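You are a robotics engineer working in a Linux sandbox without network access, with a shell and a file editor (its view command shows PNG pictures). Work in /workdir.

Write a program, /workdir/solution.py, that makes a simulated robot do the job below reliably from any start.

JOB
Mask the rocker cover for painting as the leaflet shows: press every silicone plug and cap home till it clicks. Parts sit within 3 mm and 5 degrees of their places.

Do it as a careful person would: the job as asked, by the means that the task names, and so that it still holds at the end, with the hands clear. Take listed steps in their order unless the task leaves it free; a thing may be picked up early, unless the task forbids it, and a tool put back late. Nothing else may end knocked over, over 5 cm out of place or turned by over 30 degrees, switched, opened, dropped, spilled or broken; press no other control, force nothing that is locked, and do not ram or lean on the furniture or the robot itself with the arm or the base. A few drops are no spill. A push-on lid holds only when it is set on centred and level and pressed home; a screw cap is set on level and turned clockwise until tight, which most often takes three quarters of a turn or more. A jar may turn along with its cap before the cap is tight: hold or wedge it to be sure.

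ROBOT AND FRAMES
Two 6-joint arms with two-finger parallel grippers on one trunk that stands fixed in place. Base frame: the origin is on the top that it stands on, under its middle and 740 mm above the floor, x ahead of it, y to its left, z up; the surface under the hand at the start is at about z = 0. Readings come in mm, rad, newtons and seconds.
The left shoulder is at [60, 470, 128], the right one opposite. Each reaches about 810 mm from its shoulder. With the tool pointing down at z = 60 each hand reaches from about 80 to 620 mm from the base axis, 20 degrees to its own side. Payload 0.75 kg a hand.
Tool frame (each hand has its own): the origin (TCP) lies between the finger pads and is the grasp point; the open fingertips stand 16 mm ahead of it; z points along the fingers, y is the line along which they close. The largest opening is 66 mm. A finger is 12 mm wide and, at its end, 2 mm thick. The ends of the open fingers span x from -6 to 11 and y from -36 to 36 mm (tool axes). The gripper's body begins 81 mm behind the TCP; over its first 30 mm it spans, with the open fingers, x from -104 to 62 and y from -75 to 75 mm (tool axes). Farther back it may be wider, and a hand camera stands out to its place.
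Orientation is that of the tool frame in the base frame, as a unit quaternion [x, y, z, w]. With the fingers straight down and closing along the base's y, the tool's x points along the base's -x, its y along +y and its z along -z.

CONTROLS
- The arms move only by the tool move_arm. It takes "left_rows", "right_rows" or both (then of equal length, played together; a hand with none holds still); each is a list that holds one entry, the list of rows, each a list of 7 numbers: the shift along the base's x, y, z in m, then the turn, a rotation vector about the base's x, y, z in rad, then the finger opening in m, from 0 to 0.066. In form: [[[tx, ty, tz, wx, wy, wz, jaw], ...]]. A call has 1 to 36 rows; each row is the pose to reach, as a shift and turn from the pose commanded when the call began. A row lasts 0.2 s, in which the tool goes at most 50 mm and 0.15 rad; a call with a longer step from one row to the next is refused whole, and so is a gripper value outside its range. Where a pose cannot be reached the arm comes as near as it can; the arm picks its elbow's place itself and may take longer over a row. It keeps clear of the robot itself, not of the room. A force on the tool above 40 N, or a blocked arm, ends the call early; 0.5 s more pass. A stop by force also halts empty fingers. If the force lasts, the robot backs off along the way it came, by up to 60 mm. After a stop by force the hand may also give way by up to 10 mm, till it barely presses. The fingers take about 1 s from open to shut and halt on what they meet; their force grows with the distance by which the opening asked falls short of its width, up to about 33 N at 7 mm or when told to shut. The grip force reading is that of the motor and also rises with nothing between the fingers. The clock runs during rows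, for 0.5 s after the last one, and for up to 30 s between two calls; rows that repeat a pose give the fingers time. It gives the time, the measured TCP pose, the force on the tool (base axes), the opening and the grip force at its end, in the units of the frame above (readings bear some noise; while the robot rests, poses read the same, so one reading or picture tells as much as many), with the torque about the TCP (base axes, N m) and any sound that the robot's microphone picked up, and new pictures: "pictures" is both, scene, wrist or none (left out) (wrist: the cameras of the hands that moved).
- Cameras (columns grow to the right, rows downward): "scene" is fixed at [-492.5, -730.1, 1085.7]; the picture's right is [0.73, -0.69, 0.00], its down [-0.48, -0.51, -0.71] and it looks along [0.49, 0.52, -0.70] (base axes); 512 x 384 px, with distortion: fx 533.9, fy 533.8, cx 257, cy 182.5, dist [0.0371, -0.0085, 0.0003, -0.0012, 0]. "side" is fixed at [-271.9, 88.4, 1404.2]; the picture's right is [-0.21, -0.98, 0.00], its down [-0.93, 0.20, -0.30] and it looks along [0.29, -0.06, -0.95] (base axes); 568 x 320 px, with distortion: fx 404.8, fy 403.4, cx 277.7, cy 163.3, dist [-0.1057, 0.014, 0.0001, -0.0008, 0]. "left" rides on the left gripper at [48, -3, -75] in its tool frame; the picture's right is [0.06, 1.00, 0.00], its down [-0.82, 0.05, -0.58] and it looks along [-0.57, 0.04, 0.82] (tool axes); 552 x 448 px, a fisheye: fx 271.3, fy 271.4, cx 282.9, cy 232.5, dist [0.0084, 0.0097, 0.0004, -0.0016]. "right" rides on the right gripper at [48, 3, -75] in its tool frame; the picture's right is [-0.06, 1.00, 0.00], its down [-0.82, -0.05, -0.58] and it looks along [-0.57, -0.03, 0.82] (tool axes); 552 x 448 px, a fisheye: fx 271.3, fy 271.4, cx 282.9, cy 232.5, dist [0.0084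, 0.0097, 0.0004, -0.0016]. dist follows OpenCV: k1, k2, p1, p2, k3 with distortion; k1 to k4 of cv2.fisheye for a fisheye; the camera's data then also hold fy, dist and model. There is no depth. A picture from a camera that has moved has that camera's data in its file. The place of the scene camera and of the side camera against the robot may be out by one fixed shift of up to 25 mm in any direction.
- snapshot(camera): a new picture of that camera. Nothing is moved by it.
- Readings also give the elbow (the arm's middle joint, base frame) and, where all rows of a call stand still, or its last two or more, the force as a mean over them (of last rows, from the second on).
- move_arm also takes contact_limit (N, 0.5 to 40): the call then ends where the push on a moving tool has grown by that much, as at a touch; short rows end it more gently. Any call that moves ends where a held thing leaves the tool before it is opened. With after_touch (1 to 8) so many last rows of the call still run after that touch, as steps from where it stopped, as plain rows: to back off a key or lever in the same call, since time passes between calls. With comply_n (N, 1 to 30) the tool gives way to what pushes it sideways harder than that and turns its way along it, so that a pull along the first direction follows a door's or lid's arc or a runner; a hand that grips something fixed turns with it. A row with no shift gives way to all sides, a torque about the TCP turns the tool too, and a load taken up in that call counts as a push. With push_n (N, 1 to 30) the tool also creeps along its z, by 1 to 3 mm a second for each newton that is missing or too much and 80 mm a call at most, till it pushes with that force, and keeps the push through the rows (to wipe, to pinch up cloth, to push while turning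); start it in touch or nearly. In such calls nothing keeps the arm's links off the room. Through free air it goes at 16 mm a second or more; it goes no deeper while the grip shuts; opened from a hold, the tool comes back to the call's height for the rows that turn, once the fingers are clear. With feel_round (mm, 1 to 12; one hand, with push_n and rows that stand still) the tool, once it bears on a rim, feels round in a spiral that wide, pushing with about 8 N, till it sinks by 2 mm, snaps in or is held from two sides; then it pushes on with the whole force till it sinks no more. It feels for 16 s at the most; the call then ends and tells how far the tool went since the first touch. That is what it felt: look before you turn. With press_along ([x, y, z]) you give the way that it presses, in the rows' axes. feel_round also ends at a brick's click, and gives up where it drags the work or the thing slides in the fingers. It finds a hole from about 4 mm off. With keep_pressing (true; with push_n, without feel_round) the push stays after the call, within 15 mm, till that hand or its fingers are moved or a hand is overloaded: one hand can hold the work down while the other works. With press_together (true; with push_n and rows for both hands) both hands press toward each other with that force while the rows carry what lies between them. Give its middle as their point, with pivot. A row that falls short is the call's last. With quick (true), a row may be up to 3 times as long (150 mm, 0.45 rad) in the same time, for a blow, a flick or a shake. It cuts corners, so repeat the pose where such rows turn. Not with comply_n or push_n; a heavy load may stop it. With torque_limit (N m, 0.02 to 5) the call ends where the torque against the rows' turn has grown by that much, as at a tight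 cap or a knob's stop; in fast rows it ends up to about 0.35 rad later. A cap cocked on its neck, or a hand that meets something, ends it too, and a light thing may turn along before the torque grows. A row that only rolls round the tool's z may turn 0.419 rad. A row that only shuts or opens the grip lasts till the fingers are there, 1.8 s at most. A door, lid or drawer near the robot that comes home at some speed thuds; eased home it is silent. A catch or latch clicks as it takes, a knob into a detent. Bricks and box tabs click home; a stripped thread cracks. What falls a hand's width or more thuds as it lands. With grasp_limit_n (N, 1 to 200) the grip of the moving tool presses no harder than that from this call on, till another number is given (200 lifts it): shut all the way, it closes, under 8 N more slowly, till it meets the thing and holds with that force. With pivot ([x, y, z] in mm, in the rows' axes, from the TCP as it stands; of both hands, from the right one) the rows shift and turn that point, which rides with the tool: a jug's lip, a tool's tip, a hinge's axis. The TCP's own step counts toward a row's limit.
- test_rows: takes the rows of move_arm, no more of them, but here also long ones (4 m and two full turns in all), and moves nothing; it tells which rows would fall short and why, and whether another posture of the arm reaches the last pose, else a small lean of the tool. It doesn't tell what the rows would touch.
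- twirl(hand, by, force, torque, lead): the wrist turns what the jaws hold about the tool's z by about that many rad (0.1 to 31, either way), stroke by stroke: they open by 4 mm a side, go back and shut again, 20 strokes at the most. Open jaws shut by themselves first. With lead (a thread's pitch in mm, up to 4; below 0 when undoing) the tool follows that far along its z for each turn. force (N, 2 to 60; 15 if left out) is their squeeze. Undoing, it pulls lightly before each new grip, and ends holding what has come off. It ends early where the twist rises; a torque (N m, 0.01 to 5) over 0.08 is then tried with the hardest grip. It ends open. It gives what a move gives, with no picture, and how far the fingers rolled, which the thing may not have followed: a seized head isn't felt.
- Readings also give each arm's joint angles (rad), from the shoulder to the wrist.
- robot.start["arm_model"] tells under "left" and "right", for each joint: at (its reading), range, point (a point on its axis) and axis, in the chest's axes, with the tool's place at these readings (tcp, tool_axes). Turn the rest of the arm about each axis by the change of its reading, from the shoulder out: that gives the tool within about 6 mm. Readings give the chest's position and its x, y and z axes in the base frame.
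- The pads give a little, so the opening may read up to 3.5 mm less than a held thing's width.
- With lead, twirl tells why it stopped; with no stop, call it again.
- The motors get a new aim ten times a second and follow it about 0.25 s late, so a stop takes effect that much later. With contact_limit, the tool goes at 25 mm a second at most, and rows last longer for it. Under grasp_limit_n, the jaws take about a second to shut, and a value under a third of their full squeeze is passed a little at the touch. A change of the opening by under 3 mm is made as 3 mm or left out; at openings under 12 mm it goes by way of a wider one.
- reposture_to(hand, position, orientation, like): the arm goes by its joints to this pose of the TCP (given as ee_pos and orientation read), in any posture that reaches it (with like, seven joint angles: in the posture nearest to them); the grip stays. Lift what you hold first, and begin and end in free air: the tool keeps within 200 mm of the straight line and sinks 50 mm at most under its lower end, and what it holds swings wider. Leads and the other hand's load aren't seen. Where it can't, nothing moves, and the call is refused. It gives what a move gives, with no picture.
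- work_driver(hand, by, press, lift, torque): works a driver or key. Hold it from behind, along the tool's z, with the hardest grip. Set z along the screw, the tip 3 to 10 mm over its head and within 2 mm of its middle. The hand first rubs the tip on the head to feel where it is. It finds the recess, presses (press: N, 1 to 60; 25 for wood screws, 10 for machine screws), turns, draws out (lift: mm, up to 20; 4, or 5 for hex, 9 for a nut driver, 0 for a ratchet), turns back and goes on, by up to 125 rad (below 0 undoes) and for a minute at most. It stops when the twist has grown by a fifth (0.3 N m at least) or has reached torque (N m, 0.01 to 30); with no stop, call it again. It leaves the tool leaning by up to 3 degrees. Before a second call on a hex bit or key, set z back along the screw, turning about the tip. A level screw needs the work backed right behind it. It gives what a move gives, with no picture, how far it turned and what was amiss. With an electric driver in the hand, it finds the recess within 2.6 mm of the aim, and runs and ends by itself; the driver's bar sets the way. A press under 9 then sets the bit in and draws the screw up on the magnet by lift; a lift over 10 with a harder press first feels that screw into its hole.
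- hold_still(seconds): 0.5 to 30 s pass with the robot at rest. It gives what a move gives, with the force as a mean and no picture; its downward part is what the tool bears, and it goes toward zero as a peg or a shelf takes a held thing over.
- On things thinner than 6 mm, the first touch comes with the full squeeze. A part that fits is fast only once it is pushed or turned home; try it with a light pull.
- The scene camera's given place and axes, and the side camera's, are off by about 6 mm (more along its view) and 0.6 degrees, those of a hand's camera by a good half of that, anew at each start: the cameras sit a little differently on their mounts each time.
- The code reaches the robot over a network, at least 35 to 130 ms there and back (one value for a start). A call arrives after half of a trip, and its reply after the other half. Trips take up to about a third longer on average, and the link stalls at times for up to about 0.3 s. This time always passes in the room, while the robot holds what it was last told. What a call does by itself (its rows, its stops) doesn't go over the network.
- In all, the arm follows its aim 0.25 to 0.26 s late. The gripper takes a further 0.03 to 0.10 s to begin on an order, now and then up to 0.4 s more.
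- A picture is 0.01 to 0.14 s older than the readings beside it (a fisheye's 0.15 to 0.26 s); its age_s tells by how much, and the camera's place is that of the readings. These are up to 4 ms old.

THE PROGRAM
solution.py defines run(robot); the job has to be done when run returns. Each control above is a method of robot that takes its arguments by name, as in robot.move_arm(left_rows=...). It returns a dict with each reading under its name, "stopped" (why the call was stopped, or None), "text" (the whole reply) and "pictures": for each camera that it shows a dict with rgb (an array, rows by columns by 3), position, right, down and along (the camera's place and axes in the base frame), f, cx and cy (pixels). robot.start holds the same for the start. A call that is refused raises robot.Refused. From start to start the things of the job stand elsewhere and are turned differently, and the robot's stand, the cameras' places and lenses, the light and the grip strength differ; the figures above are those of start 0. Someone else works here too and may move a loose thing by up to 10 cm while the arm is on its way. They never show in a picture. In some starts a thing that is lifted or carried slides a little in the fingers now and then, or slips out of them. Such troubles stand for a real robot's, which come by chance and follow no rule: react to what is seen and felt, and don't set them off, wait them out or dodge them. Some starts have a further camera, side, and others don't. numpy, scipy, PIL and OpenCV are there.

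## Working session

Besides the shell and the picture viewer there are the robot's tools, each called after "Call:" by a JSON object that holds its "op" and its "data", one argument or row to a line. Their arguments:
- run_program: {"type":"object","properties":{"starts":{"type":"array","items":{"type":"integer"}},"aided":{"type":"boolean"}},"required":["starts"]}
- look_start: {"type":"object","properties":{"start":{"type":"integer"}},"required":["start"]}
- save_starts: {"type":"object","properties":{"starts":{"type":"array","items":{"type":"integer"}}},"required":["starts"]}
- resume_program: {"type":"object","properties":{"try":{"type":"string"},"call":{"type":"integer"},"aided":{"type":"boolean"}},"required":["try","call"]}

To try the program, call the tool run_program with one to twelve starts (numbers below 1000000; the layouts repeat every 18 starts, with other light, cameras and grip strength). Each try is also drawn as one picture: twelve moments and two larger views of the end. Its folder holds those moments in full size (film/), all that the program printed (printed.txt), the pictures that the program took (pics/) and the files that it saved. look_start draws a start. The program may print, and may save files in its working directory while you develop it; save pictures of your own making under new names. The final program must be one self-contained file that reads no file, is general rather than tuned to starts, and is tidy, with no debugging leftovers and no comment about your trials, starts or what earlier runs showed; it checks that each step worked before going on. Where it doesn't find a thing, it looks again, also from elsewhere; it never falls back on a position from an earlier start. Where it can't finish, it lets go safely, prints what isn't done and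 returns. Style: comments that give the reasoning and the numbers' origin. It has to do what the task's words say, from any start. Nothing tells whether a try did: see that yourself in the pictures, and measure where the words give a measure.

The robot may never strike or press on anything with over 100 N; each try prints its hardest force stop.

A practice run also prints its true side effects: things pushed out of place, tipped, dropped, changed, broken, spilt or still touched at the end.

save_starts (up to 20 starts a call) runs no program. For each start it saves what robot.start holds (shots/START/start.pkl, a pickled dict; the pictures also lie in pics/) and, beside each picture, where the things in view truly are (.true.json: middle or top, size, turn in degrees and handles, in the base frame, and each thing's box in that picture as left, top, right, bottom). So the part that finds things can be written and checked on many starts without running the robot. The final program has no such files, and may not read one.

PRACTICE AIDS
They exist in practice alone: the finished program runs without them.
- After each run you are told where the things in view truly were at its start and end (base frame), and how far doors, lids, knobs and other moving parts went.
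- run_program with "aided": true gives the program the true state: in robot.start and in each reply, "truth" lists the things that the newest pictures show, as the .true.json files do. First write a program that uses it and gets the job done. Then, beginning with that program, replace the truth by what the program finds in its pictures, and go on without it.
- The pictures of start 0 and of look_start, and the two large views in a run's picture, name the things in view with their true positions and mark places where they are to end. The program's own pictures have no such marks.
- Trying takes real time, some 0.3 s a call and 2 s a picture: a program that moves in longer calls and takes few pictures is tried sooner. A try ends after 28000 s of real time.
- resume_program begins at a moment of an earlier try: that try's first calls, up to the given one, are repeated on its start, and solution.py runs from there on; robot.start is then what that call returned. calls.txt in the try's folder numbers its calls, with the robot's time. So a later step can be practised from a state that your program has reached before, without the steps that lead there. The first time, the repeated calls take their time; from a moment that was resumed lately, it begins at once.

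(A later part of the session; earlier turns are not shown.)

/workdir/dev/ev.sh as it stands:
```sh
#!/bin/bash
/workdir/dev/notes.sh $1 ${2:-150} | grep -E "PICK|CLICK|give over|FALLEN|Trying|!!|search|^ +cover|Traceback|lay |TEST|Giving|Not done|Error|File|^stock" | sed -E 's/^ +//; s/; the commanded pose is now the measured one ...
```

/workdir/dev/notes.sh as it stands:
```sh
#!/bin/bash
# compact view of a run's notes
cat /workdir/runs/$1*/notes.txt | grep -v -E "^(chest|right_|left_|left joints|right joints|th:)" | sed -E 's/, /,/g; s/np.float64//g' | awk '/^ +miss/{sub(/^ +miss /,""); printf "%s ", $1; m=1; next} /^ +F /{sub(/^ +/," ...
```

```bash
cd /workdir && cat src/k_job.py src/l_job.py
```

```text
# ---------------------------------------------------------------------------
# The job
# ---------------------------------------------------------------------------
class Trouble(Exception):
    """A step did not go as planned; the caller may try another way."""


class Defeat(Exception):
    """The job cannot be finished."""


SURPRISES = (Trouble, ValueError, cv2.error)       # a fit to a poor picture may come out singular


class Workshop:
    """The robot together with what it knows of the bench.  The world frame is the
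    one that the cover had when it was first seen."""

    def __init__(self, robot):
        self.robot = robot
        self.arms = [Arm(robot, side) for side in ("left", "right")]
        self.random = np.random.default_rng(1)
        self.cover, self.boards, self.leaflet = make_cover(), make_boards(), make_leaflet()
        self.corner = None
        self.loose = []            # parts that lie about
        self.filled = {}           # the part on each place that has one
        self.views = []            # the pictures of the first look round
        self.surveyed = False
        self.missed_at = {}        # for each kind, where a part of it was last seen and then not
        self.to_check = []         # spots at which things may have changed

    def other(self, arm):
        return self.arms[arm is self.arms[0]]

    def nearest_arm(self, point):
        return min(self.arms, key=lambda arm: np.linalg.norm(arm.calibration.shoulder() - point))

    # -- the map ------------------------------------------------------------
    def fixed_solids(self):
        solids = self.cover.solids() + self.corner.solids()
        for board in self.boards:
            solids += board.solids() if board.found else []
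        if self.leaflet.found:
            solids += self.leaflet.solids()
        else:                      # it may stand anywhere behind the cover
            solids += [step + [FLANGE[0], 0, 0] for step in leaflet_steps(0, 340)]
        shoulders = [arm.calibration.shoulder() * [1, 1, 0] for arm in self.arms]
        for foot in shoulders:     # plate, waist and shoulder
            solids += [circle(foot + z * UP, r) for r, z in ((103, 22), (76, 80), (60, 175))]
        mast = np.mean([foot - arm.linkage.shoulder * [1, 1, 0] for foot, arm in zip(shoulders, self.arms)], 0)
        return solids + [circle(mast + 90 * UP, 50), circle(mast + [-10, 0, 900], 32)]

    def terrain(self, arm, parts=None, postures=None):
        """The map for one arm's moves, with these loose parts and the other arm in these postures."""
        other = self.other(arm)
        solids = self.fixed_solids()
        for th in [other.th] if postures is None else postures:
            solids += arm_solids(other, th)
        if not self.surveyed:      # a part upright on a board is 44 mm high
            solids.append(corners((-300, -500, 0), (300, 500, 46)))
        parts = [*(self.loose if parts is None else parts), *self.filled.values()]
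        return Terrain(solids + [part.outline() for part in parts])

    def room(self, arm, without=None):
        """The maps for planning, with the other arm out of the way."""
        parked = [self.other(arm).linkage.angles(*self.home(self.other(arm)))]
        clutter = [part for part in self.loose if part is not without]
        return Room(self.terrain(arm, [], parked), self.terrain(arm, clutter, parked))

    # -- moving and looking -------------------------------------------------
    def travel(self, arm, goal, terrain=None, **options):
        terrain, home = terrain or self.terrain(arm), arm.linkage.angles(*self.home(arm))
        legs = [route(arm, terrain, arm.th, goal)]
        if legs[0] is None:
            legs = [route(arm, terrain, arm.th, home), route(arm, terrain, home, goal)]
        if any(leg is None for leg in legs):
            arm.setbacks.append(goal)
            raise Trouble(f"no clear way for the {arm.side} arm")
        arm.move(np.concatenate(legs), **options)

    def rise(self, arm):
        """Straight up, till the arm is free to travel."""
        terrain = self.terrain(arm)
        for _ in range(3):
            if terrain.travel_gap(arm, arm.th) > -4:
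                return
            R, p = arm.pose()
            way = way_up(arm, terrain, R, p)
            if way is None:
                return arm.move(arm.line(R, p + np.clip(130 - p[2], 0, 80) * UP), step=12)
            arm.move(way, step=12)

    def home(self, arm):
        """High, before its own shoulder: there the arm is clear of everything."""
        return hand_axes(0.0, 0.0), np.array([280, 0.9 * arm.linkage.shoulder[1], 280])

    def park(self, arm):
        goal = arm.linkage.angles(*self.home(arm))
        if np.abs(goal - arm.th).max() > 0.1:
            self.travel(arm, goal, hold=0)

    def view(self, arm):
        """The arm's picture from where it now rests."""
        picture = arm.reply["pictures"].pop(arm.side, None) or self.robot.snapshot(camera=arm.side)["pictures"][arm.side]
        view = View(picture, arm.th, arm.jaw, arm.gains)
        view.arm = arm
        view.hide_fingers(arm.calibration.mount)
        view.R, view.p = arm.calibration.camera(arm.th)
        LOG_VIEW(view)
        return view

    def go_to_best(self, arm, candidates, merit, terrain):
        """Goes to the best of these postures that can be reached, and takes a picture."""
        arm.jaw_aim = JAW_OPEN
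        merit = merit - 0.05 * np.abs(candidates - arm.th).max(1) - 0.1 * strain(arm, candidates)
        for k in np.argsort(-merit)[:6]:
            path = route(arm, terrain, arm.th, candidates[k])
            if path is not None:
                return arm.move(path, picture=True)
        raise Trouble(f"the {arm.side} camera cannot get a view")

    def look(self, arm, candidates, merit, terrain):
        self.go_to_best(arm, candidates, merit, terrain)
        return self.view(arm)

    # -- getting started ----------------------------------------------------
    def persist(self, action, *arguments):
        for _ in range(4):
            try:
                return action(*arguments)
            except SURPRISES as surprise:
                print(f"Trying again: {surprise}.")
        raise Defeat("the arms cannot get a look round the bench")

    def raise_arms(self):
        start = self.robot.start
        for arm in self.arms[::-1]:
            picture = start["pictures"][arm.side]
            R, p = arm.linkage.pose(arm.th)
            stated = Rotation.from_matrix(np.stack([picture[k] for k in ("right", "down", "along")], 1)).as_matrix()
            views = [View(picture, arm.th, arm.jaw)]
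            R_home, p_home = self.home(arm)
            t = np.linspace(0, 1, 8)[1:, None]
            arm.move(arm.linkage.angles(turn(t * turn_between(R_home, R)) @ R, p + t * (p_home - p)), picture=True)
            views.append(View(arm.reply["pictures"][arm.side], arm.th, arm.jaw))
            arm.calibration.mount = fit_mount(views, R.T @ stated, R.T @ (picture["position"] - p))
            arm.home_view = self.view(arm)
            arm.gains = arm.home_view.gains = white_balance(arm.home_view)
            self.views.append(arm.home_view)

    def find_cover(self):
        """Looks down from high up, short of where the leaflet could be, till the cover shows."""
        arm = self.arms[0]
        for x, y, heading in ((245, 100, -0.7), (230, 60, -0.3), (265, 130, -1.2), (250, 20, 0.0),
                              (250, 200, -1.0), (260, 120, 0.0), (220, 150, -1.6), (270, 60, -0.9)):
            arm.move([arm.linkage.angles(hand_axes(heading, 0.0), np.array([x, y, 210.0]))], picture=True)
            view = self.view(arm)
            covariance = track_cover(view, self.cover, self.filled) if search_cover(view) else None
            if covariance is not None:
                arm.calibration.add(view.th, view.R, view.p, covariance)
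                self.other(arm).calibration.stand_with(arm.calibration)
                self.views.append(view)
                self.cover.found = True
                # Till it has been seen, the side wall is taken to touch the left arm's foot.
                self.corner = make_corner((400, arm.calibration.shoulder()[1] + 110))
                arm.wall_y = self.corner.p[1]
                return
        raise Trouble("the rocker cover is not to be seen")

    def find_corner(self, arm):
        view = arm.home_view
        view.R, view.p = arm.calibration.camera(view.th)
        self.corner.locate([view], (90, 120), 0)
        arm.wall_y = self.corner.p[1]

    def learn_from(self, view):
        calibration = view.arm.calibration
        if len(calibration.sightings) < 3:
            search_cover(view)
        covariance = track_cover(view, self.cover, self.filled)
        if covariance is not None:
            calibration.add(view.th, view.R, view.p, covariance)
        self.views.append(view)

    def calibrate(self, arm):
        """Looks at the cover in postures as unlike one another as can be."""
        terrain = self.terrain(arm)
        marks = np.array([(*xy, kind.z_mouth + 1) for kind, xy in PLACES])
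        tried = [arm.th]
        while len(arm.calibration.sightings) < 6:
            if len(tried) > 14:
                raise Trouble(f"the {arm.side} camera does not make out the cover")
            th, eyes, shown = viewpoints(arm, terrain, marks, 170, 240, self.random)
            steep = unit(eyes - marks.mean(0))[:, 2]
            unlike = np.linalg.norm((th[:, None] - tried) * [1, 1.5, 1.5, 1, 1, 0.5], axis=-1).min(1)
            # The first views, with the arm's errors still unknown, must show all bores from above.
            boldness = 0.1 if len(arm.calibration.sightings) < 2 else 0.7
            merit = 1.5 * np.minimum(shown.mean(1), 0.9 - 0.4 * boldness) + np.minimum(steep, 1 - 0.3 * boldness)
            self.learn_from(self.look(arm, th, merit + boldness * np.minimum(unlike, 1), terrain))
            tried.append(arm.th)

    def survey(self, arm, targets, count, nearest=190, farthest=270, known=()):
        """Takes pictures, each from where it adds most to what is known of the targets."""
        terrain = self.terrain(arm)
        screens = Terrain(self.fixed_solids())

        def worth(eyes, shown):
            return sight_information(eyes, targets, shown * in_sight(screens, eyes, targets) * steep_enough(eyes, targets))

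        views = list(known)
        for _ in range(count):
            so_far = 0.03 * np.eye(3) + sum(worth(view.p, view.shows(targets)) for view in views)
            th, eyes, shown = viewpoints(arm, terrain, targets, nearest, farthest, self.random)
            views.append(self.look(arm, th, np.linalg.slogdet(so_far + worth(eyes, shown))[1].mean(1), terrain))
        return views[len(known):]

    def locate(self, thing, views, span, swing):
        """Finds a big thing in those views that show most of where it last was."""
        outline = placed(thing.edges[:, :3], thing.R, thing.p)
        views = sorted(views, key=lambda v: -v.shows(outline).sum() / np.sqrt(np.linalg.norm(v.p - thing.p)))
        return thing.locate(views[:8], span, swing)

    def find_cover_again(self, arm):
        """Looks for the cover within the 10 cm by which it may have been moved."""
        R, p = self.cover.R, self.cover.p
        outline = placed(self.cover.edges[:, :3] * [1.4, 1.2, 1], R, p) + 50 * UP
        self.cover.locate(self.survey(arm, outline, 3, 220, 300), (110, 110), 0.5)
        self.cover.found = True
        swing = self.cover.R @ R.T
        self.filled = {place: part.moved(swing, self.cover.p - swing @ p) for place, part in self.filled.items()}
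        LOG_NOTE("cover", self.cover.p, self.cover.yaw, self.cover.quality)

    def take_stock(self, views, around, radius):
        """Brings the list of loose parts up to date within `radius` mm of a point."""
        for part in list(self.loose):
            showing = [view for view in views if view.shows(part.outline()).mean() > 0.6]
            if np.linalg.norm((part.centre - around)[:2]) < radius and len(showing) >= 2:
                self.loose.remove(part)
                fit = fit_part(part, showing, 3.0)
                if fit.support > 0.55:
                    self.loose.append(fit)
                else:
                    self.missed_at[part.kind] = part.centre
        # The leaflet shows parts in their colours, so it is walled off.
        ground = Terrain(self.fixed_solids() + [solid + 500 * UP for solid in self.leaflet.solids()])
        for kind in KINDS:
            if any((kind, xy) not in self.filled for xy in kind.places):
                self.loose += find_parts(kind, views, ground, around, radius, [*self.loose, *self.filled.values()])
        self.loose = [at_rest(part, ground) for part in self.loose]

    def start(self):
        """Calibrates both arms on the cover, and maps the bench on both sides of it."""
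        self.raise_arms()
        self.persist(self.find_cover)
        sides = []
        for arm, side in zip(self.arms, (1, -1)):
            self.persist(self.calibrate, arm)
            if side > 0:
                self.find_corner(arm)
            cells = np.array([(x, side * y, 15.0) for x in range(-130, 171, 30) for y in range(180, 441, 30)])
            sides.append((self.persist(self.survey, arm, cells, 7), cells.mean(0)))
            for view in sides[-1][0]:
                self.learn_from(view)
            self.persist(self.park, arm)
        for view in self.views:
            view.R, view.p = view.arm.calibration.camera(view.th)
            view.covariance = CALIBRATED
        for board in self.boards:
            self.locate(board, self.views, (40, 40), 0.3)
        self.locate(self.leaflet, self.views, (70, 150), 0.3)
        self.find_corner(self.arms[0])
        for views, middle in sides:
            self.take_stock(views, middle, 300)
        self.surveyed = True


# Pushes in N.  Parts click at 7 to 19; at about that, the grip begins to slide down a plug's taper.
GRIPPED_PUSHES = [(force, 0, 0) for force in (6, 10, 13, 16, 19)]
BARE_PUSHES = ([(force, 0, 0) for force in (3, 3, 7, 10, 13, 16, 19)]
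               + [(16, 2 * np.cos(2.5 * k), 2 * np.sin(2.5 * k)) for k in range(5) for _ in range(2)])


@dataclass
class Plan:
    """How an arm is to take a part that is meant for a place.  If `taker` is set, the part
    cannot be seated from that hold and is first laid down so that this arm can take it."""
    cost: float
    arm: Arm
    part: Part
    place: tuple
    taker: Arm
    R: np.ndarray
    p: np.ndarray
    jaw: float
    way: np.ndarray                # postures from that pose up into the open


class Job(Workshop):
    def __init__(self, robot):
        super().__init__(robot)
        self.plan = None           # the plan that is being followed
        self.hold = None           # its part, in the tool's frame, while that is in the fingers
        self.upset = False         # whether a step has broken off
< truncated lines 304-431 >
...he fingers have centred it
        LOG_NOTE("jaw", arm.jaw, plan.jaw)
        if not 0.55 * (plan.jaw - 9) < arm.jaw < plan.jaw - 2:
            arm.grip(plan.jaw)
            return self.give_over(arm, part, way[0])
        self.loose.remove(part)
        self.plan, self.hold = plan, hold
        self.rise(arm)

    def lay_down(self):
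        """Lays the held part on a bare spot, turned so that it can be taken and seated from there."""
        arm, taker, hold, kind = self.plan.arm, self.plan.taker, self.hold, self.hold.kind
        self.park(self.other(arm))
        room, takers_room = self.room(arm), self.room(taker)
        table = seating_costs(taker, kind, self.home_of(kind, self.plan.place), takers_room)
        cost, R, p = layings(arm, taker, hold, room, self.random)
        options = []
        for k in np.argsort(cost)[:30 if taker is arm else 90]:
            way = way_up(arm, room.cluttered, R[k], p[k]) if np.isfinite(cost[k]) else None
            if way is not None:
                laid = at_rest(hold.moved(R[k], p[k]), room.firm, 0.4, 12)
                again, *_, slant = grasps(taker, laid, takers_room)
                onward = (again + np.minimum(cost_at(slant, table), 5 + table.min())).min()
                options.append((cost[k] + min(onward, 20), k, way, laid))
        if not options:
            self.plan.taker = arm
            raise Trouble(f"there is no room to lay the {kind.name} down")
        total, k, way, laid = min(options, key=lambda option: option[0])
        LOG_NOTE("lay", taker.side, cost[k], total, laid.centre, laid.axis)
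        self.travel(arm, way[-1], room.cluttered)
        for height in (30, 8, 0):
            arm.move(arm.line(R[k], p[k] + height * UP), step=8)
        self.let_go(replace(laid, relaid=laid.relaid + 1))

    def let_go(self, part):
        """Opens the fingers, leaving the part about there, and sees how it has come to rest."""
        arm = self.plan.arm
        arm.grip(arm.jaw + LET_GO + 2)
        self.hold = None
        self.loose.append(part)
        self.rise(arm)
        self.look_round(part.centre, 50, 3)

    # -- seating it ---------------------------------------------------------
    def stand_over(self, arm, hold, home):
        """Brings the held part over its place, and the other hand's camera to watch it there."""
        watcher, kind = self.other(arm), hold.kind
        room = self.room(arm)
        screens = Terrain(self.fixed_solids() + [part.outline() for part in self.filled.values()])
        cost, R, p = seatings(arm, hold, home, room)
        mouth = home + (kind.z_mouth - kind.z_home + 3) * UP
        options = []
        for k in np.argsort(cost)[[0, 1, 2, 4, 7, 11, 16]]:
            way = way_up(arm, room.cluttered, R[k], p[k]) if cost[k] < min(cost.min() + 1.5, 7) else None
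            if way is not None:
                terrain = self.terrain(watcher, postures=[way[0], way[-1]])
                over = p[k] + mouth - home
                th, merit = watch_postures(watcher, terrain, screens, R[k], over, mouth,
                                           over + R[k] @ arm.calibration.mount[1], self.random)
                options.append((cost[k] - np.max(merit - 0.1 * strain(watcher, th), initial=-9), k, way, terrain, th, merit))
        if not options:
            return False
        total, k, way, terrain, th, merit = min(options, key=lambda option: option[0])
        LOG_NOTE("over", arm.side, cost[k], merit.max(initial=0), np.degrees([np.arctan2(-hold.axis[0], -hold.axis[2]), HEADINGS[k]]), way[0][2])
        self.park(watcher)
        self.travel(arm, way[-1], room.cluttered, picture=True)
        self.go_to_best(watcher, th, merit, terrain)
        return True

    def measure(self, arm, hold):
        """The held part as both hands' cameras see it, with their poses taken from the cover itself.
        Put into the tool's frame by the joint readings, it takes up whatever error these still have."""
        R, p = arm.pose()
        views = [self.view(arm), self.view(self.other(arm))]
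        views[1].hide_hand(R, p, arm.jaw)
        tracked = [track_cover(view, self.cover, self.filled, least=0.35) is not None for view in views]
        # The fingers hide too much of it to tell its tilt well, so that is held to what it
        # was, unless another fits much better: then the part has slipped.
        best = fit_part(hold.moved(R, p), views, 6.0, (4.0, 0.02))
        for slip in (0, 0.35, -0.35, 0.7, -0.7) if best.support < 0.55 else ():
            guess = hold.moved(about(1, slip), PAD - about(1, slip) @ PAD).moved(R, p)
            fit = fit_part(guess, views, 8.0, (8.0, 0.15))
            best = fit if fit.support > best.support + 0.12 else best
        LOG_HELD(self, arm, hold, views, best, self.home_of(hold.kind, self.plan.place))
        if not any(tracked) or best.support < 0.3:
            self.cover.found = False
            self.other(arm).setbacks.append(self.other(arm).th)
            raise Trouble(f"the {hold.kind.name} and its place are not to be seen together")
        return hold_of(best, R, p)

    def start_in(self, arm, home):
        """Lines the held part up and lowers it some way into its bore or over its pin.
        These take it from 2 mm off; a try that stops on the rim is made again."""
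        depth, bumps = self.hold.kind.z_mouth - self.hold.kind.z_home, 0
        for attempt in range(12):
            hold = self.hold = self.measure(arm, self.hold)
            (R, p), tip = arm.pose(), hold.at(0)
            off, tilt = R @ tip + p - home, np.cross(R @ hold.axis, UP)
            if np.linalg.norm(tilt) > 0.15:        # it has slipped: the hand must stand otherwise
                return False
            if np.linalg.norm(off[:2]) < 0.8 + 0.07 * attempt and off[2] < depth + 7 and np.linalg.norm(tilt) < 0.05:
                way = arm.line(R, home - R @ tip + (depth - 10) * UP)
                arm.move(way, step=2.5)
                LOG_PRESS(arm, -1, R, home - R @ tip, tip)
                if -arm.miss(R, home - R @ tip, tip)[2] < depth - 4:
                    return True
                arm.play([arm.th], way[-1])
                arm.move(arm.line(R, arm.pose()[1] + 5 * UP))
                bumps += 1
                if bumps == 4:
                    self.hold.end_seen = False
                    break
            else:
                R = turn(tilt) @ R if np.linalg.norm(tilt) > 0.025 else R
                gap = 3.5 if np.linalg.norm(off[:2]) < 6 else 12
                arm.reach(R, home - R @ tip + (depth + gap) * UP, tip, tolerance=0.6)
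        arm.setbacks.append(arm.th)
        return False

    def seat(self):
        arm, kind, xy = self.plan.arm, self.hold.kind, self.plan.place
        home = self.home_of(kind, xy)
        self.hold.tries += 1
        in_doubt = kind.cap and not self.hold.end_seen        # it may be upside down
        if in_doubt or self.hold.tries % 4 == 0 or not self.stand_over(arm, self.hold, home):
            self.plan.taker = arm
            return
        arm.clicked = False
        if not self.start_in(arm, home):
            return self.rise(arm)
        R, tip = arm.pose()[0], self.hold.at(0)
        if kind.cap:                       # once the pin fills it, a cap can be gripped hard
            arm.move(arm.line(R, home - R @ tip + UP), step=2.5)
            arm.grip(0)
            if arm.jaw < 1.7 * kind.r_top:     # it gives, so the pin is not in it
                arm.grip(0, GENTLE_GRIP)
                self.hold.end_seen = False
                return self.rise(arm)
        arm.press(R, home - R @ tip, tip, GRIPPED_PUSHES)
        LOG_NOTE("CLICK" if arm.clicked else "NOCLICK", kind.name, xy)
        if not arm.clicked:
            return self.let_go(replace(self.hold, centre=self.seated(kind, xy).centre + 1.5 * UP, axis=UP, tamps=0))
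        self.filled[kind, xy], self.hold = self.seated(kind, xy), None
        arm.grip(2 * kind.r_top + LET_GO)
        self.rise(arm)
        self.park(self.other(arm))

    def half_seated(self, kind):
        """A part that stands in or on an open place of its kind, and that place."""
        for part, xy in itertools.product(self.at_hand(kind), self.open_places(kind)):
            off = part.centre - self.seated(kind, xy).centre
            if np.linalg.norm(off[:2]) < 5 and off[2] < 9 and abs(part.axis[2]) > 0.9 and part.tamps < 3:
                return part, xy
        return None

    def tamp(self, part, xy):
        """Pushes a part home with the shut fingertips, which cannot slide along it as a grip does.
        A plug can lean by 15 degrees in its bore but clicks only within 5, so its top is
        first drawn over the bore's middle, and then stirred round that."""
        part.tamps += 1
        top, R = self.seated(part.kind, xy).at(part.kind.length), hand_axes(HEADINGS, 0.2)
        p = top - R @ FINGERTIP
        costs = {arm: self.room(arm, without=part).awkwardness(arm, R, p, 0.0, 0.0) for arm in self.arms}
        arm = min(costs, key=lambda arm: costs[arm].min())
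        R, p = R[costs[arm].argmin()], p[costs[arm].argmin()]
        self.park(self.other(arm))
        way = way_up(arm, self.terrain(arm), R, p)
        if way is None:
            raise Trouble(f"the fingertips cannot get at the {part.kind.name}")
        arm.jaw_aim = 0
        self.travel(arm, way[-1], picture=True)
        view = self.view(arm)
        if track_cover(view, self.cover, self.filled, least=0.35) is None:
            self.cover.found = False
            raise Trouble("the cover is not where it was")
        # Where the camera finds the fingertips, put into the tool's frame by the joint readings.
        (R_mount, p_mount), (R_read, p_read) = arm.calibration.camera_in_tool(), arm.pose()
        tip = R_read.T @ (view.p + view.R @ R_mount.T @ (FINGERTIP - p_mount) - p_read)
        seen = fit_part(part, [view], 3.0, (2.0, 0.15)).at(part.kind.length)
        seen = view.on_plane(view.project(seen), max(top[2], part.at(part.kind.length)[2]))
        upright = (top - seen)[:2]
        pushes = [(force, *upright + shift) for force, *shift in BARE_PUSHES]
        arm.clicked = False
        LOG_NOTE("tamp", upright, part.centre, part.axis)
        borne = arm.reach(R, seen + 5 * UP - R @ tip, tip) and arm.press(R, np.r_[seen[:2], top[2]] - R @ tip, tip, pushes)
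        LOG_NOTE("TAMP CLICK" if arm.clicked else "TAMP NOCLICK", part.kind.name, xy, part.tamps, tip - FINGERTIP)
        # What stays upright at that height, however it is pushed and stirred, has clicked unheard.
        if arm.clicked or (borne and part.tamps == 3 and np.linalg.norm(upright) < 1.3 and seen[2] < top[2] + 1):
            self.loose.remove(part)
            self.filled[part.kind, xy] = self.seated(part.kind, xy)
        else:
            arm.setbacks.append(arm.th)
        self.rise(arm)
        if part in self.loose:
            self.look_round(part.centre, 50, 3)

    # -- the whole of it ----------------------------------------------------
    def recover(self):
        """Gets the hands clear after a step has broken off, and notes a part that has fallen."""
        if self.hold is not None and not self.plan.arm.holding():
            fallen, self.hold = self.hold.moved(*self.plan.arm.pose()), None
            self.missed_at[fallen.kind] = fallen.centre
            self.to_check.append(fallen.centre)
            LOG_NOTE("FALLEN", fallen.centre)
        for arm in self.arms:
            self.rise(arm)
        if not self.cover.found:
            self.find_cover_again(next(arm for arm in self.arms if not arm.holding()))

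    def step(self, kind):
        if self.upset or (self.hold is not None and not self.plan.arm.holding()):
            self.recover()
            self.upset = False
        elif self.hold is not None:
            self.lay_down() if self.plan.taker else self.seat()
        elif self.to_check:
            self.look_round(self.to_check.pop(), 130, 5)
        elif not self.at_hand(kind):
            self.search(kind)
        elif half_seated := self.half_seated(kind):
            self.tamp(*half_seated)
        elif kind.cap and not all(cap.end_seen for cap in self.at_hand(kind)):
            self.look_into(next(cap for cap in self.at_hand(kind) if not cap.end_seen))
        elif plan := self.choose(kind):
            self.pick(plan)
        else:
            for part in self.at_hand(kind):
                part.failures += 2
                self.to_check.append(part.centre)

    def fill(self, kind):
        for _ in range(15 * len(kind.places) + 15):
            if not self.open_places(kind):
                return
            try:
                self.step(kind)
            except SURPRISES as surprise:
                print(f"Trying again: {surprise}.")
                self.upset = True
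        raise Defeat(f"a {kind.name} would not go home")

    def inspect(self):
        """Looks the cover over, and opens again each place whose part is in none of the pictures."""
        arm = self.nearest_arm(self.cover.p)
        self.park(self.other(arm))
        tops = np.array([part.at(part.kind.length) for part in self.filled.values()])
        views = self.survey(arm, tops, 3)
        views = [view for view in views if track_cover(view, self.cover, self.filled, least=0.35) is not None]
        for (place, part), top in zip(list(self.filled.items()), tops):
            face = circle(top, 0.6 * part.kind.r_top)
            shares = [(view.sample(view.colours, view.project(face)) == KINDS.index(part.kind) + 1).mean()
                      for view in views if view.shows(face).all()]
            LOG_NOTE("inspect", part.kind.name, np.array(shares))
            if len(shares) >= 2 and max(shares) < 0.1 and not any(
                    fit_part(part, [view], 2.0, (1.0, 0.03)).support > 0.3 for view in views):
                del self.filled[place]

    def clear_away(self):
        """Lays down what is still held, and takes both hands up and out of the way."""
        for _ in range(4):
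            try:
                self.recover()
                if self.hold is not None:
                    self.plan.taker = self.plan.arm
                    self.lay_down()
                for arm in self.arms:
                    arm.jaw_aim = JAW_OPEN
                    self.park(arm)
                return
            except SURPRISES as surprise:
                print(f"Trying again: {surprise}.")


def run(robot):
    job = Job(robot)
    try:
        job.start()
        for _ in range(2):
            for kind in KINDS:
                job.fill(kind)
            job.persist(job.inspect)
            if len(job.filled) == len(PLACES):
                break
    except (Defeat, *SURPRISES) as defeat:
        print(f"Giving up: {defeat}.")
    if job.cover.found:
        job.clear_away()
    for kind in KINDS:
        if job.open_places(kind):
            print(f"Not done: {len(job.open_places(kind))} of {len(kind.places)} of the {kind.name}s.")
```

Call:
{"op": "run_program", "data": {
  "starts": [82,73,88]
}}

```text
start 82: the program ran to its end; ended at 1134 s after 464 calls; force stops 0; side effects: none; picture: runs/039_start82/film.png
truly, at the start (base frame, mm): yellow filler plug middle [116.0, 308.0, 28.0], turned -90.0 degrees; red well plug middle [116.0, 238.0, 28.0], turned -90.0 degrees; red well plug middle [241.0, 198.0, 28.0], turned 61.0 degrees; red well plug middle [186.0, 210.0, 28.0], turned 119.0 degrees; blue thread plug middle [244.0, 340.0, 18.0], turned 164.0 degrees; blue thread plug middle [136.0, 352.0, 6.0], turned 105.0 degrees; blue thread plug middle [294.0, 241.0, 6.0], turned -163.0 degrees; blue thread plug middle [168.0, 255.0, 18.0], turned -138.0 degrees; orange stub cap middle [217.0, -358.0, 13.0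], turned -108.0 degrees; orange stub cap middle [174.0, -261.0, 21.0], turned -172.0 degrees; green stud cap middle [263.0, -304.0, 12.0], turned -19.0 degrees; green stud cap middle [87.0, -232.0, 18.0], turned 26.0 degrees; green stud cap middle [217.0, -286.0, 18.0], turned -139.0 degrees; green stud cap middle [284.0, -238.0, 6.0], turned 70.0 degrees; masking leaflet middle [424.0, -117.0, 133.0], turned -96.0 degrees; rocker cover middle [170.0, -10.0, 34.0], turned -90.0 degrees
truly, at the end (base frame, mm): yellow filler plug middle [125.0, 110.0, 60.0], turned -62.0 degrees; red well plug middle [169.0, -10.0, 60.0], turned -39.0 degrees; red well plug middle [170.0, -90.0, 60.0], turned 84.0 degrees; red well plug middle [169.0, 70.0, 60.0], turned 134.0 degrees; blue thread plug middle [170.0, -142.0, 59.0], turned 5.0 degrees; blue thread plug middle [129.0, 348.0, 6.0], turned 108.0 degrees; blue thread plug middle [121.0, -50.0, 59.0], turned 111.0 degrees; blue thread plug middle [122.0, -130.0, 59.0], turned 56.0 degrees; orange stub cap middle [217.0, -358.0, 13.0], turned -108.0 degrees; orange stub cap middle [174.0, -261.0, 21.0], turned -172.0 degrees; green stud cap middle [263.0, -304.0, 12.0], turned -19.0 degrees; green stud cap middle [87.0, -232.0, 18.0], turned 26.0 degrees; green stud cap middle [217.0, -286.0, 18.0], turned -139.0 degrees; green stud cap middle [284.0, -238.0, 6.0], turned 70.0 degrees; cap board middle [169.0, -275.0, 11.0], turned -90.0 degrees; plug board middle [174.0, 268.0, 10.0], turned -89.0 degrees
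7 485

start 73: the program ran to its end; ended at 1827 s after 831 calls; force stops 1, the hardest at 44 N; side effects: none; picture: runs/039_start73/film.png
truly, at the start (base frame, mm): yellow filler plug middle [53.0, 330.0, 16.0], turned -87.0 degrees; red well plug middle [95.0, 225.0, 28.0], turned -88.0 degrees; red well plug middle [179.0, 308.0, 28.0], turned -90.0 degrees; red well plug middle [285.0, 325.0, 12.0], turned -53.0 degrees; blue thread plug middle [291.0, 265.0, 6.0], turned 138.0 degrees; blue thread plug middle [171.0, 187.0, 12.0], turned -112.0 degrees; blue thread plug middle [203.0, 268.0, 18.0], turned 124.0 degrees; blue thread plug middle [270.0, 222.0, 14.0], turned 3.0 degrees; orange stub cap middle [123.0, -316.0, 21.0], turned -121.0 degrees; orange stub cap middle [235.0, -192.0, 9.0], turned -101.0 degrees; green stud cap middle [157.0, -305.0, 18.0], turned 99.0 degrees; green stud cap middle [194.0, -332.0, 18.0], turned 164.0 degrees; green stud cap middle [182.0, -198.0, 6.0], turned 93.0 degrees; green stud cap middle [204.0, -265.0, 18.0], turned 180.0 degrees; masking leaflet middle [429.0, 38.0, 133.0], turned -93.0 degrees; rocker cover middle [170.0, -10.0, 34.0], turned -90.0 degrees
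truly, at the end (base frame, mm): yellow filler plug middle [117.0, 111.0, 60.0], turned 32.0 degrees; red well plug middle [161.0, 70.0, 60.0], turned -63.0 degrees; red well plug middle [159.0, -10.0, 60.0], turned -31.0 degrees; red well plug middle [158.0, -90.0, 60.0], turned -141.0 degrees; blue thread plug middle [157.0, -142.0, 59.0], turned -48.0 degrees; blue thread plug middle [109.0, -129.0, 59.0], turned -171.0 degrees; blue thread plug middle [112.0, 31.0, 59.0], turned 67.0 degrees; blue thread plug middle [110.0, -49.0, 59.0], turned 32.0 degrees; orange stub cap middle [206.0, -95.0, 60.0], turned 4.0 degrees; orange stub cap middle [205.0, -140.0, 60.0], turned 116.0 degrees; green stud cap middle [166.0, 124.0, 59.0], turned -82.0 degrees; green stud cap middle [211.0, 112.0, 59.0], turned 84.0 degrees; green stud cap middle [208.0, 35.0, 59.0], turned 149.0 degrees; green stud cap middle [206.0, -45.0, 59.0], turned -67.0 degrees; cap board middle [159.0, -283.0, 11.0], turned -90.0 degrees; plug board middle [173.0, 271.0, 10.0], turned -90.0 degrees
14 813

start 88: the program ran to its end; ended at 2636 s after 1115 calls; force stops 3, the hardest at 40 N; side effects: none; picture: runs/039_start88/film.png
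truly, at the start (base frame, mm): yellow filler plug middle [66.0, 293.0, 16.0], turned 126.0 degrees; red well plug middle [116.0, 238.0, 28.0], turned -90.0 degrees; red well plug middle [207.0, 363.0, 12.0], turned 150.0 degrees; red well plug middle [288.0, 239.0, 12.0], turned -126.0 degrees; blue thread plug middle [259.0, 332.0, 18.0], turned -151.0 degrees; blue thread plug middle [151.0, 277.0, 18.0], turned -59.0 degrees; blue thread plug middle [220.0, 229.0, 18.0], turned 78.0 degrees; blue thread plug middle [112.0, 342.0, 18.0], turned 112.0 degrees; orange stub cap middle [148.0, -361.0, 9.0], turned -101.0 degrees; orange stub cap middle [245.0, -301.0, 21.0], turned 153.0 degrees; green stud cap middle [199.0, -250.0, 18.0], turned 103.0 degrees; green stud cap middle [59.0, -283.0, 6.0], turned -109.0 degrees; green stud cap middle [186.0, -318.0, 18.0], turned 109.0 degrees; green stud cap middle [282.0, -228.0, 6.0], turned -127.0 degrees; masking leaflet middle [421.0, 45.0, 133.0], turned -92.0 degrees; rocker cover middle [170.0, -10.0, 34.0], turned -90.0 degrees
truly, at the end (base frame, mm): yellow filler plug middle [122.0, 107.0, 60.0], turned 180.0 degrees; red well plug middle [166.0, -13.0, 60.0], turned -24.0 degrees; red well plug middle [166.0, -93.0, 60.0], turned -93.0 degrees; red well plug middle [166.0, 67.0, 60.0], turned 87.0 degrees; blue thread plug middle [167.0, -145.0, 59.0], turned 38.0 degrees; blue thread plug middle [118.0, 27.0, 59.0], turned 24.0 degrees; blue thread plug middle [119.0, -133.0, 59.0], turned 35.0 degrees; blue thread plug middle [118.0, -53.0, 59.0], turned 25.0 degrees; orange stub cap middle [214.0, -142.0, 60.0], turned 102.0 degrees; orange stub cap middle [214.0, -97.0, 60.0], turned -31.0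 degrees; green stud cap middle [214.0, 33.0, 59.0], turned -47.0 degrees; green stud cap middle [59.0, -283.0, 6.0], turned -109.0 degrees; green stud cap middle [214.0, -47.0, 59.0], turned 14.0 degrees; green stud cap middle [216.0, 110.0, 59.0], turned 162.0 degrees; cap board middle [169.0, -275.0, 11.0], turned -90.0 degrees; plug board middle [174.0, 270.0, 10.0], turned -90.0 degrees
13 1293
```

```bash
cd /workdir && sed -n 26,165p src/l_job.py
```

```text
        super().__init__(robot)
        self.plan = None           # the plan that is being followed
        self.hold = None           # its part, in the tool's frame, while that is in the fingers
        self.upset = False         # whether a step has broken off

    def open_places(self, kind):
        return [xy for xy in kind.places if (kind, xy) not in self.filled]

    def home_of(self, kind, xy):
        """Where the tip of a seated part is."""
        return self.cover.R @ np.r_[xy, kind.z_home] + self.cover.p

    def seated(self, kind, xy):
        return Part(kind, self.home_of(kind, xy) + kind.length / 2 * UP, UP)

    def at_hand(self, kind):
        """The loose parts of a kind, without those that have defeated every try."""
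        return [part for part in self.loose if part.kind is kind and part.failures < 6]

    # -- finding parts again ------------------------------------------------
    def look_round(self, around, radius, count):
        arm = self.nearest_arm(around)
        self.park(self.other(arm))
        cells = np.r_[around[:2], 15.0] + np.concatenate([circle((0, 0, 0), r * radius, 10) for r in (0.15, 0.5, 0.85)])
        cells[:, 2] += np.minimum(Terrain(self.cover.solids()).height(cells), DECK[2])
        views = self.survey(arm, cells, count, 130 + 0.4 * radius, 200 + 0.4 * radius)
        LOG_BOARDS(self, views)
        self.take_stock(views, around, radius)

    def search(self, kind):
        """Looks for a part of this kind: where one went missing, and then all over the bench."""
        spots = [(x, y, 0) for x in (-70, 110) for y in (-390, -210, 0, 210, 390)] + [(260, -330, 0), (260, 330, 0)]
        last = self.missed_at.get(kind, self.boards[kind.cap].p)
        for spot in [last, *sorted(np.array(spots, float), key=lambda spot: np.linalg.norm(spot - last))]:
            LOG_NOTE("search", spot)
            try:
                self.look_round(spot, 140, 5)
            except Trouble:
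                self.rise(self.nearest_arm(spot))
            if self.at_hand(kind):
                return
        raise Defeat(f"no {kind.name} is to be found")

    def look_into(self, cap):
        """Tells a cap's open end from its closed one, by a close look at either."""
        arm = self.nearest_arm(cap.centre)
        self.park(self.other(arm))
        terrain, screens = self.terrain(arm), self.terrain(arm, [part for part in self.loose if part is not cap])
        th, eyes, shown = viewpoints(arm, terrain, cap.centre[None], 105, 170, self.random)
        facing = unit(eyes - cap.centre) @ cap.axis
        free = np.where(facing > 0, *(in_sight(screens, eyes, cap.at(h)[None])[:, 0] for h in (cap.kind.length, 0)))
        merit = 3 * np.abs(facing) * free * shown[:, 0] * 120 / np.linalg.norm(eyes - cap.centre, axis=1)
        view = self.look(arm, th, merit, terrain)
        seen = fit_part(cap, [view], 5.0, (2.0, 0.1))
        is_open = end_in_view(seen, view) if seen.support > 0.5 else None
        if is_open is None:
            self.give_over(arm, cap, arm.th)
        else:
            cap.end_seen = True
            if is_open == (cap.axis @ (view.p - cap.centre) > 0):
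                cap.axis = -cap.axis

    def give_over(self, arm, part, th):
        """A part was not as expected: has another look, and will try another posture."""
        LOG_NOTE("give over")
        part.failures += 1
        arm.setbacks.append(th)
        self.rise(arm)
        self.look_round(part.centre, 120, 4)

    # -- taking a part ------------------------------------------------------
    def plans(self, arm, part, terrain, tables):
        """For each place, this arm's best way to get the part there."""
        room = self.room(arm, without=part)
        cost, R, p, jaw, slant = grasps(arm, part, room)
        # Laying it down and taking it again costs as much as three tight spots.
        detour = 3 + 2 * part.relaid + 3 * resting_leans(part.kind, part.axis @ R).min(1)
        for xy, table in tables.items():
            onward = {taker: table[taker].min() + HANDOVER * (taker is not arm) for taker in self.arms}
            taker = min(onward, key=onward.get)
            direct, indirect = cost_at(slant, table[arm]), detour + onward[taker]
            total = cost + np.minimum(direct, indirect) + part.failures
            for k in np.argsort(total)[:16]:
                if total[k] < 50 and (way := way_up(arm, terrain, R[k], p[k])) is not None:
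                    yield Plan(total[k], arm, part, xy, None if direct[k] < indirect[k] else taker, R[k], p[k], jaw[k], way)
                    break

    def choose(self, kind):
        """Shares the places out among the parts, so that the hard places get the handy
        parts, and begins with the easiest pair, which makes room for the others.
        A part that has been left on the cover comes first."""
        parts, places = self.at_hand(kind), self.open_places(kind)
        rooms = {arm: self.room(arm) for arm in self.arms}
        tables = {xy: {arm: seating_costs(arm, kind, self.home_of(kind, xy), rooms[arm]) for arm in self.arms} for xy in places}
        costs, best = np.full((len(parts), len(places)), 99.0), {}
        for (i, part), arm in itertools.product(enumerate(parts), self.arms):
            if np.linalg.norm(part.centre - arm.calibration.shoulder()) < REACH:
                for plan in self.plans(arm, part, rooms[arm].cluttered, tables):
                    pair = i, places.index(plan.place)
                    if plan.cost < costs[pair]:
                        costs[pair], best[pair] = plan.cost, plan
        LOG_COSTS(costs)
        pairs = ([pair for pair in best if parts[pair[0]].centre[2] > DECK[2]]
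                 or [pair for pair in zip(*linear_sum_assignment(costs)) if pair in best])
        return best[min(pairs, key=lambda pair: costs[pair])] if pairs else None

    def pick(self, plan):
        arm, part, way = plan.arm, plan.part, plan.way
        self.park(self.other(arm))
        arm.jaw_aim = JAW_OPEN
        self.travel(arm, way[-1], picture=True)
        # This view counts as exact: the part is wanted where this arm, errors and all, finds it.
        view = self.view(arm)
        view.covariance = np.zeros((6, 6))
        seen = fit_part(part, [view], 5.0, (1.5, 0.07))
        others = [other for other in [*self.loose, *self.filled.values()] if other is not part]
        intruding = strangers(view, others + [seen], part.centre, 60)
        LOG_PICK(plan, view, seen, intruding)
        LOG_BOARDS(self, [view])
        if seen.support < 0.45 or np.linalg.norm(seen.centre - part.centre) > 5 or intruding > 60 * (1 + part.failures):
            return self.give_over(arm, part, way[0])
        swing = about(2, np.cross(part.axis, seen.axis)[2])
        R, p = swing @ plan.R, seen.centre + swing @ (plan.p - part.centre)
        arm.jaw_aim = plan.jaw
        steps = arm.calibration.tool(way)[1] - plan.p + p
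        arm.move(arm.line(R, steps[-1]))
        hover = steps[min(2 + int(part.kind.r_top / 10), len(steps) - 1)]      # the fingertips just clear of it
        if not (arm.can_reach(arm.line(R, p)) and arm.reach(R, hover) and arm.reach(R, p, tolerance=1.2, step=4.0)):
            return self.give_over(arm, part, way[0])
        arm.grip(0, GENTLE_GRIP if part.kind.cap else FULL_GRIP)
        hold = hold_of(seen, *arm.pose())
        hold.centre[1] = 0                 # the fingers have centred it
        LOG_NOTE("jaw", arm.jaw, plan.jaw)
        if not 0.55 * (plan.jaw - 9) < arm.jaw < plan.jaw - 2:
            arm.grip(plan.jaw)
            return self.give_over(arm, part, way[0])
        self.loose.remove(part)
        self.plan, self.hold = plan, hold
        self.rise(arm)
```

```bash
cd /workdir && cat runs/039_start82/printed.txt | tail -20; dev/ev.sh 039_start82 170 | tail -60
```

```text
7 485 

stock [('yel',(0.69)),('red',(0.85)),('red',(0.81)),('red',(0.76)),('blu',(0.81)),('blu',(0.79)),('blu',(0.69)),('blu',(0.63)),('ora',(0.86)),('ora',(0.8)),('gre',(0.87))
PICK yel t138 v28 cost 0.3 [-54.1,318.6,28.5] az1.00 -> (-44,120) l - lean 40 sup 0.61 d [-0.2,-0.7,-0.4] str 0 => ok
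PICK red t193 v33 cost 0.1 [16.0,220.4,27.8] az1.00 -> (0,80) l - lean 15 sup 0.69 d [0.7,-1.0,-0.2] str 0 => ok
PICK red t246 v38 cost 0.1 [-54.6,247.7,27.5] az1.00 -> (0,0) l - lean 20 sup 0.72 d [-0.2,0.1,0.2] str 0 => ok
PICK red t298 v43 cost 0.3 [71.0,208.0,27.8] az1.00 -> (0,-80) l - lean 35 sup 0.68 d [0.0,-0.3,-0.7] str 0 => ok
PICK blu t367 v52 cost 0.7 [74.6,350.8,17.8] az0.14 -> (-48,40) l - lean -45 sup 0.74 d [-0.7,-1.2,-0.3] str 0
NOCLICK blue [-48.  40.]
Trying again: the fingertips cannot get at the blue.
Trying again: the fingertips cannot get at the blue.
Trying again: the fingertips cannot get at the blue.
PICK blu t439 v60 cost 0.2 [-48.7,39.1,60.4] az1.00 -> (-48,40) l - lean 30 sup 0.58 d [0.2,-0.0,-0.7] str 0
NOCLICK blue [-48.  40.]
Trying again: the fingertips cannot get at the blue.
Trying again: the fingertips cannot get at the blue.
Trying again: the fingertips cannot get at the blue.
PICK blu t521 v68 cost 0.2 [-48.7,39.0,60.1] az1.00 -> (0,-132) r - lean 35 sup 0.62 d [-0.9,0.9,0.6] str 0 => ok
PICK blu t590 v75 cost 1.7 [124.2,251.1,5.8] az0.14 -> (-48,-40) l - lean 45 sup 0.72 d [-1.0,0.1,-0.5] str 0 => ok
PICK blu t648 v82 cost 4.5 [-2.1,265.2,17.8] az0.14 -> (-48,40) l l lean -5 sup 0.87 d [0.7,-0.4,-0.1] str 0
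lay left 0.04 0.43 [216.5  338.18   5.77] [0.4  0.91 0.14]
PICK blu t694 v86 cost 1.1 [216.6,337.3,5.8] az0.14 -> (-48,-120) l - lean -35 sup 0.70 d [-0.1,0.3,-0.4] str 0 => ok
PICK blu t754 v93 cost 7.7 [-33.7,362.2,5.8] az0.14 -> (-48,40) l l lean -30 sup 0.81 d [-0.2,-0.4,-0.1] str 0
give over
search [-33.72 362.19   5.77]
search [-70. 390.   0.]
search [110. 390.   0.]
search [-70. 210.   0.]
search [110. 210.   0.]
search [260. 330.   0.]
search [-70.   0.   0.]
search [110.   0.   0.]
search [ -70. -210.    0.]
search [ 110. -210.    0.]
search [ 260. -330.    0.]
search [ -70. -390.    0.]
search [ 110. -390.    0.]
Giving up: no blue is to be found.
Not done: 1 of 4 of the blues.
Not done: 2 of 2 of the oranges.
Not done: 4 of 4 of the greens.
```

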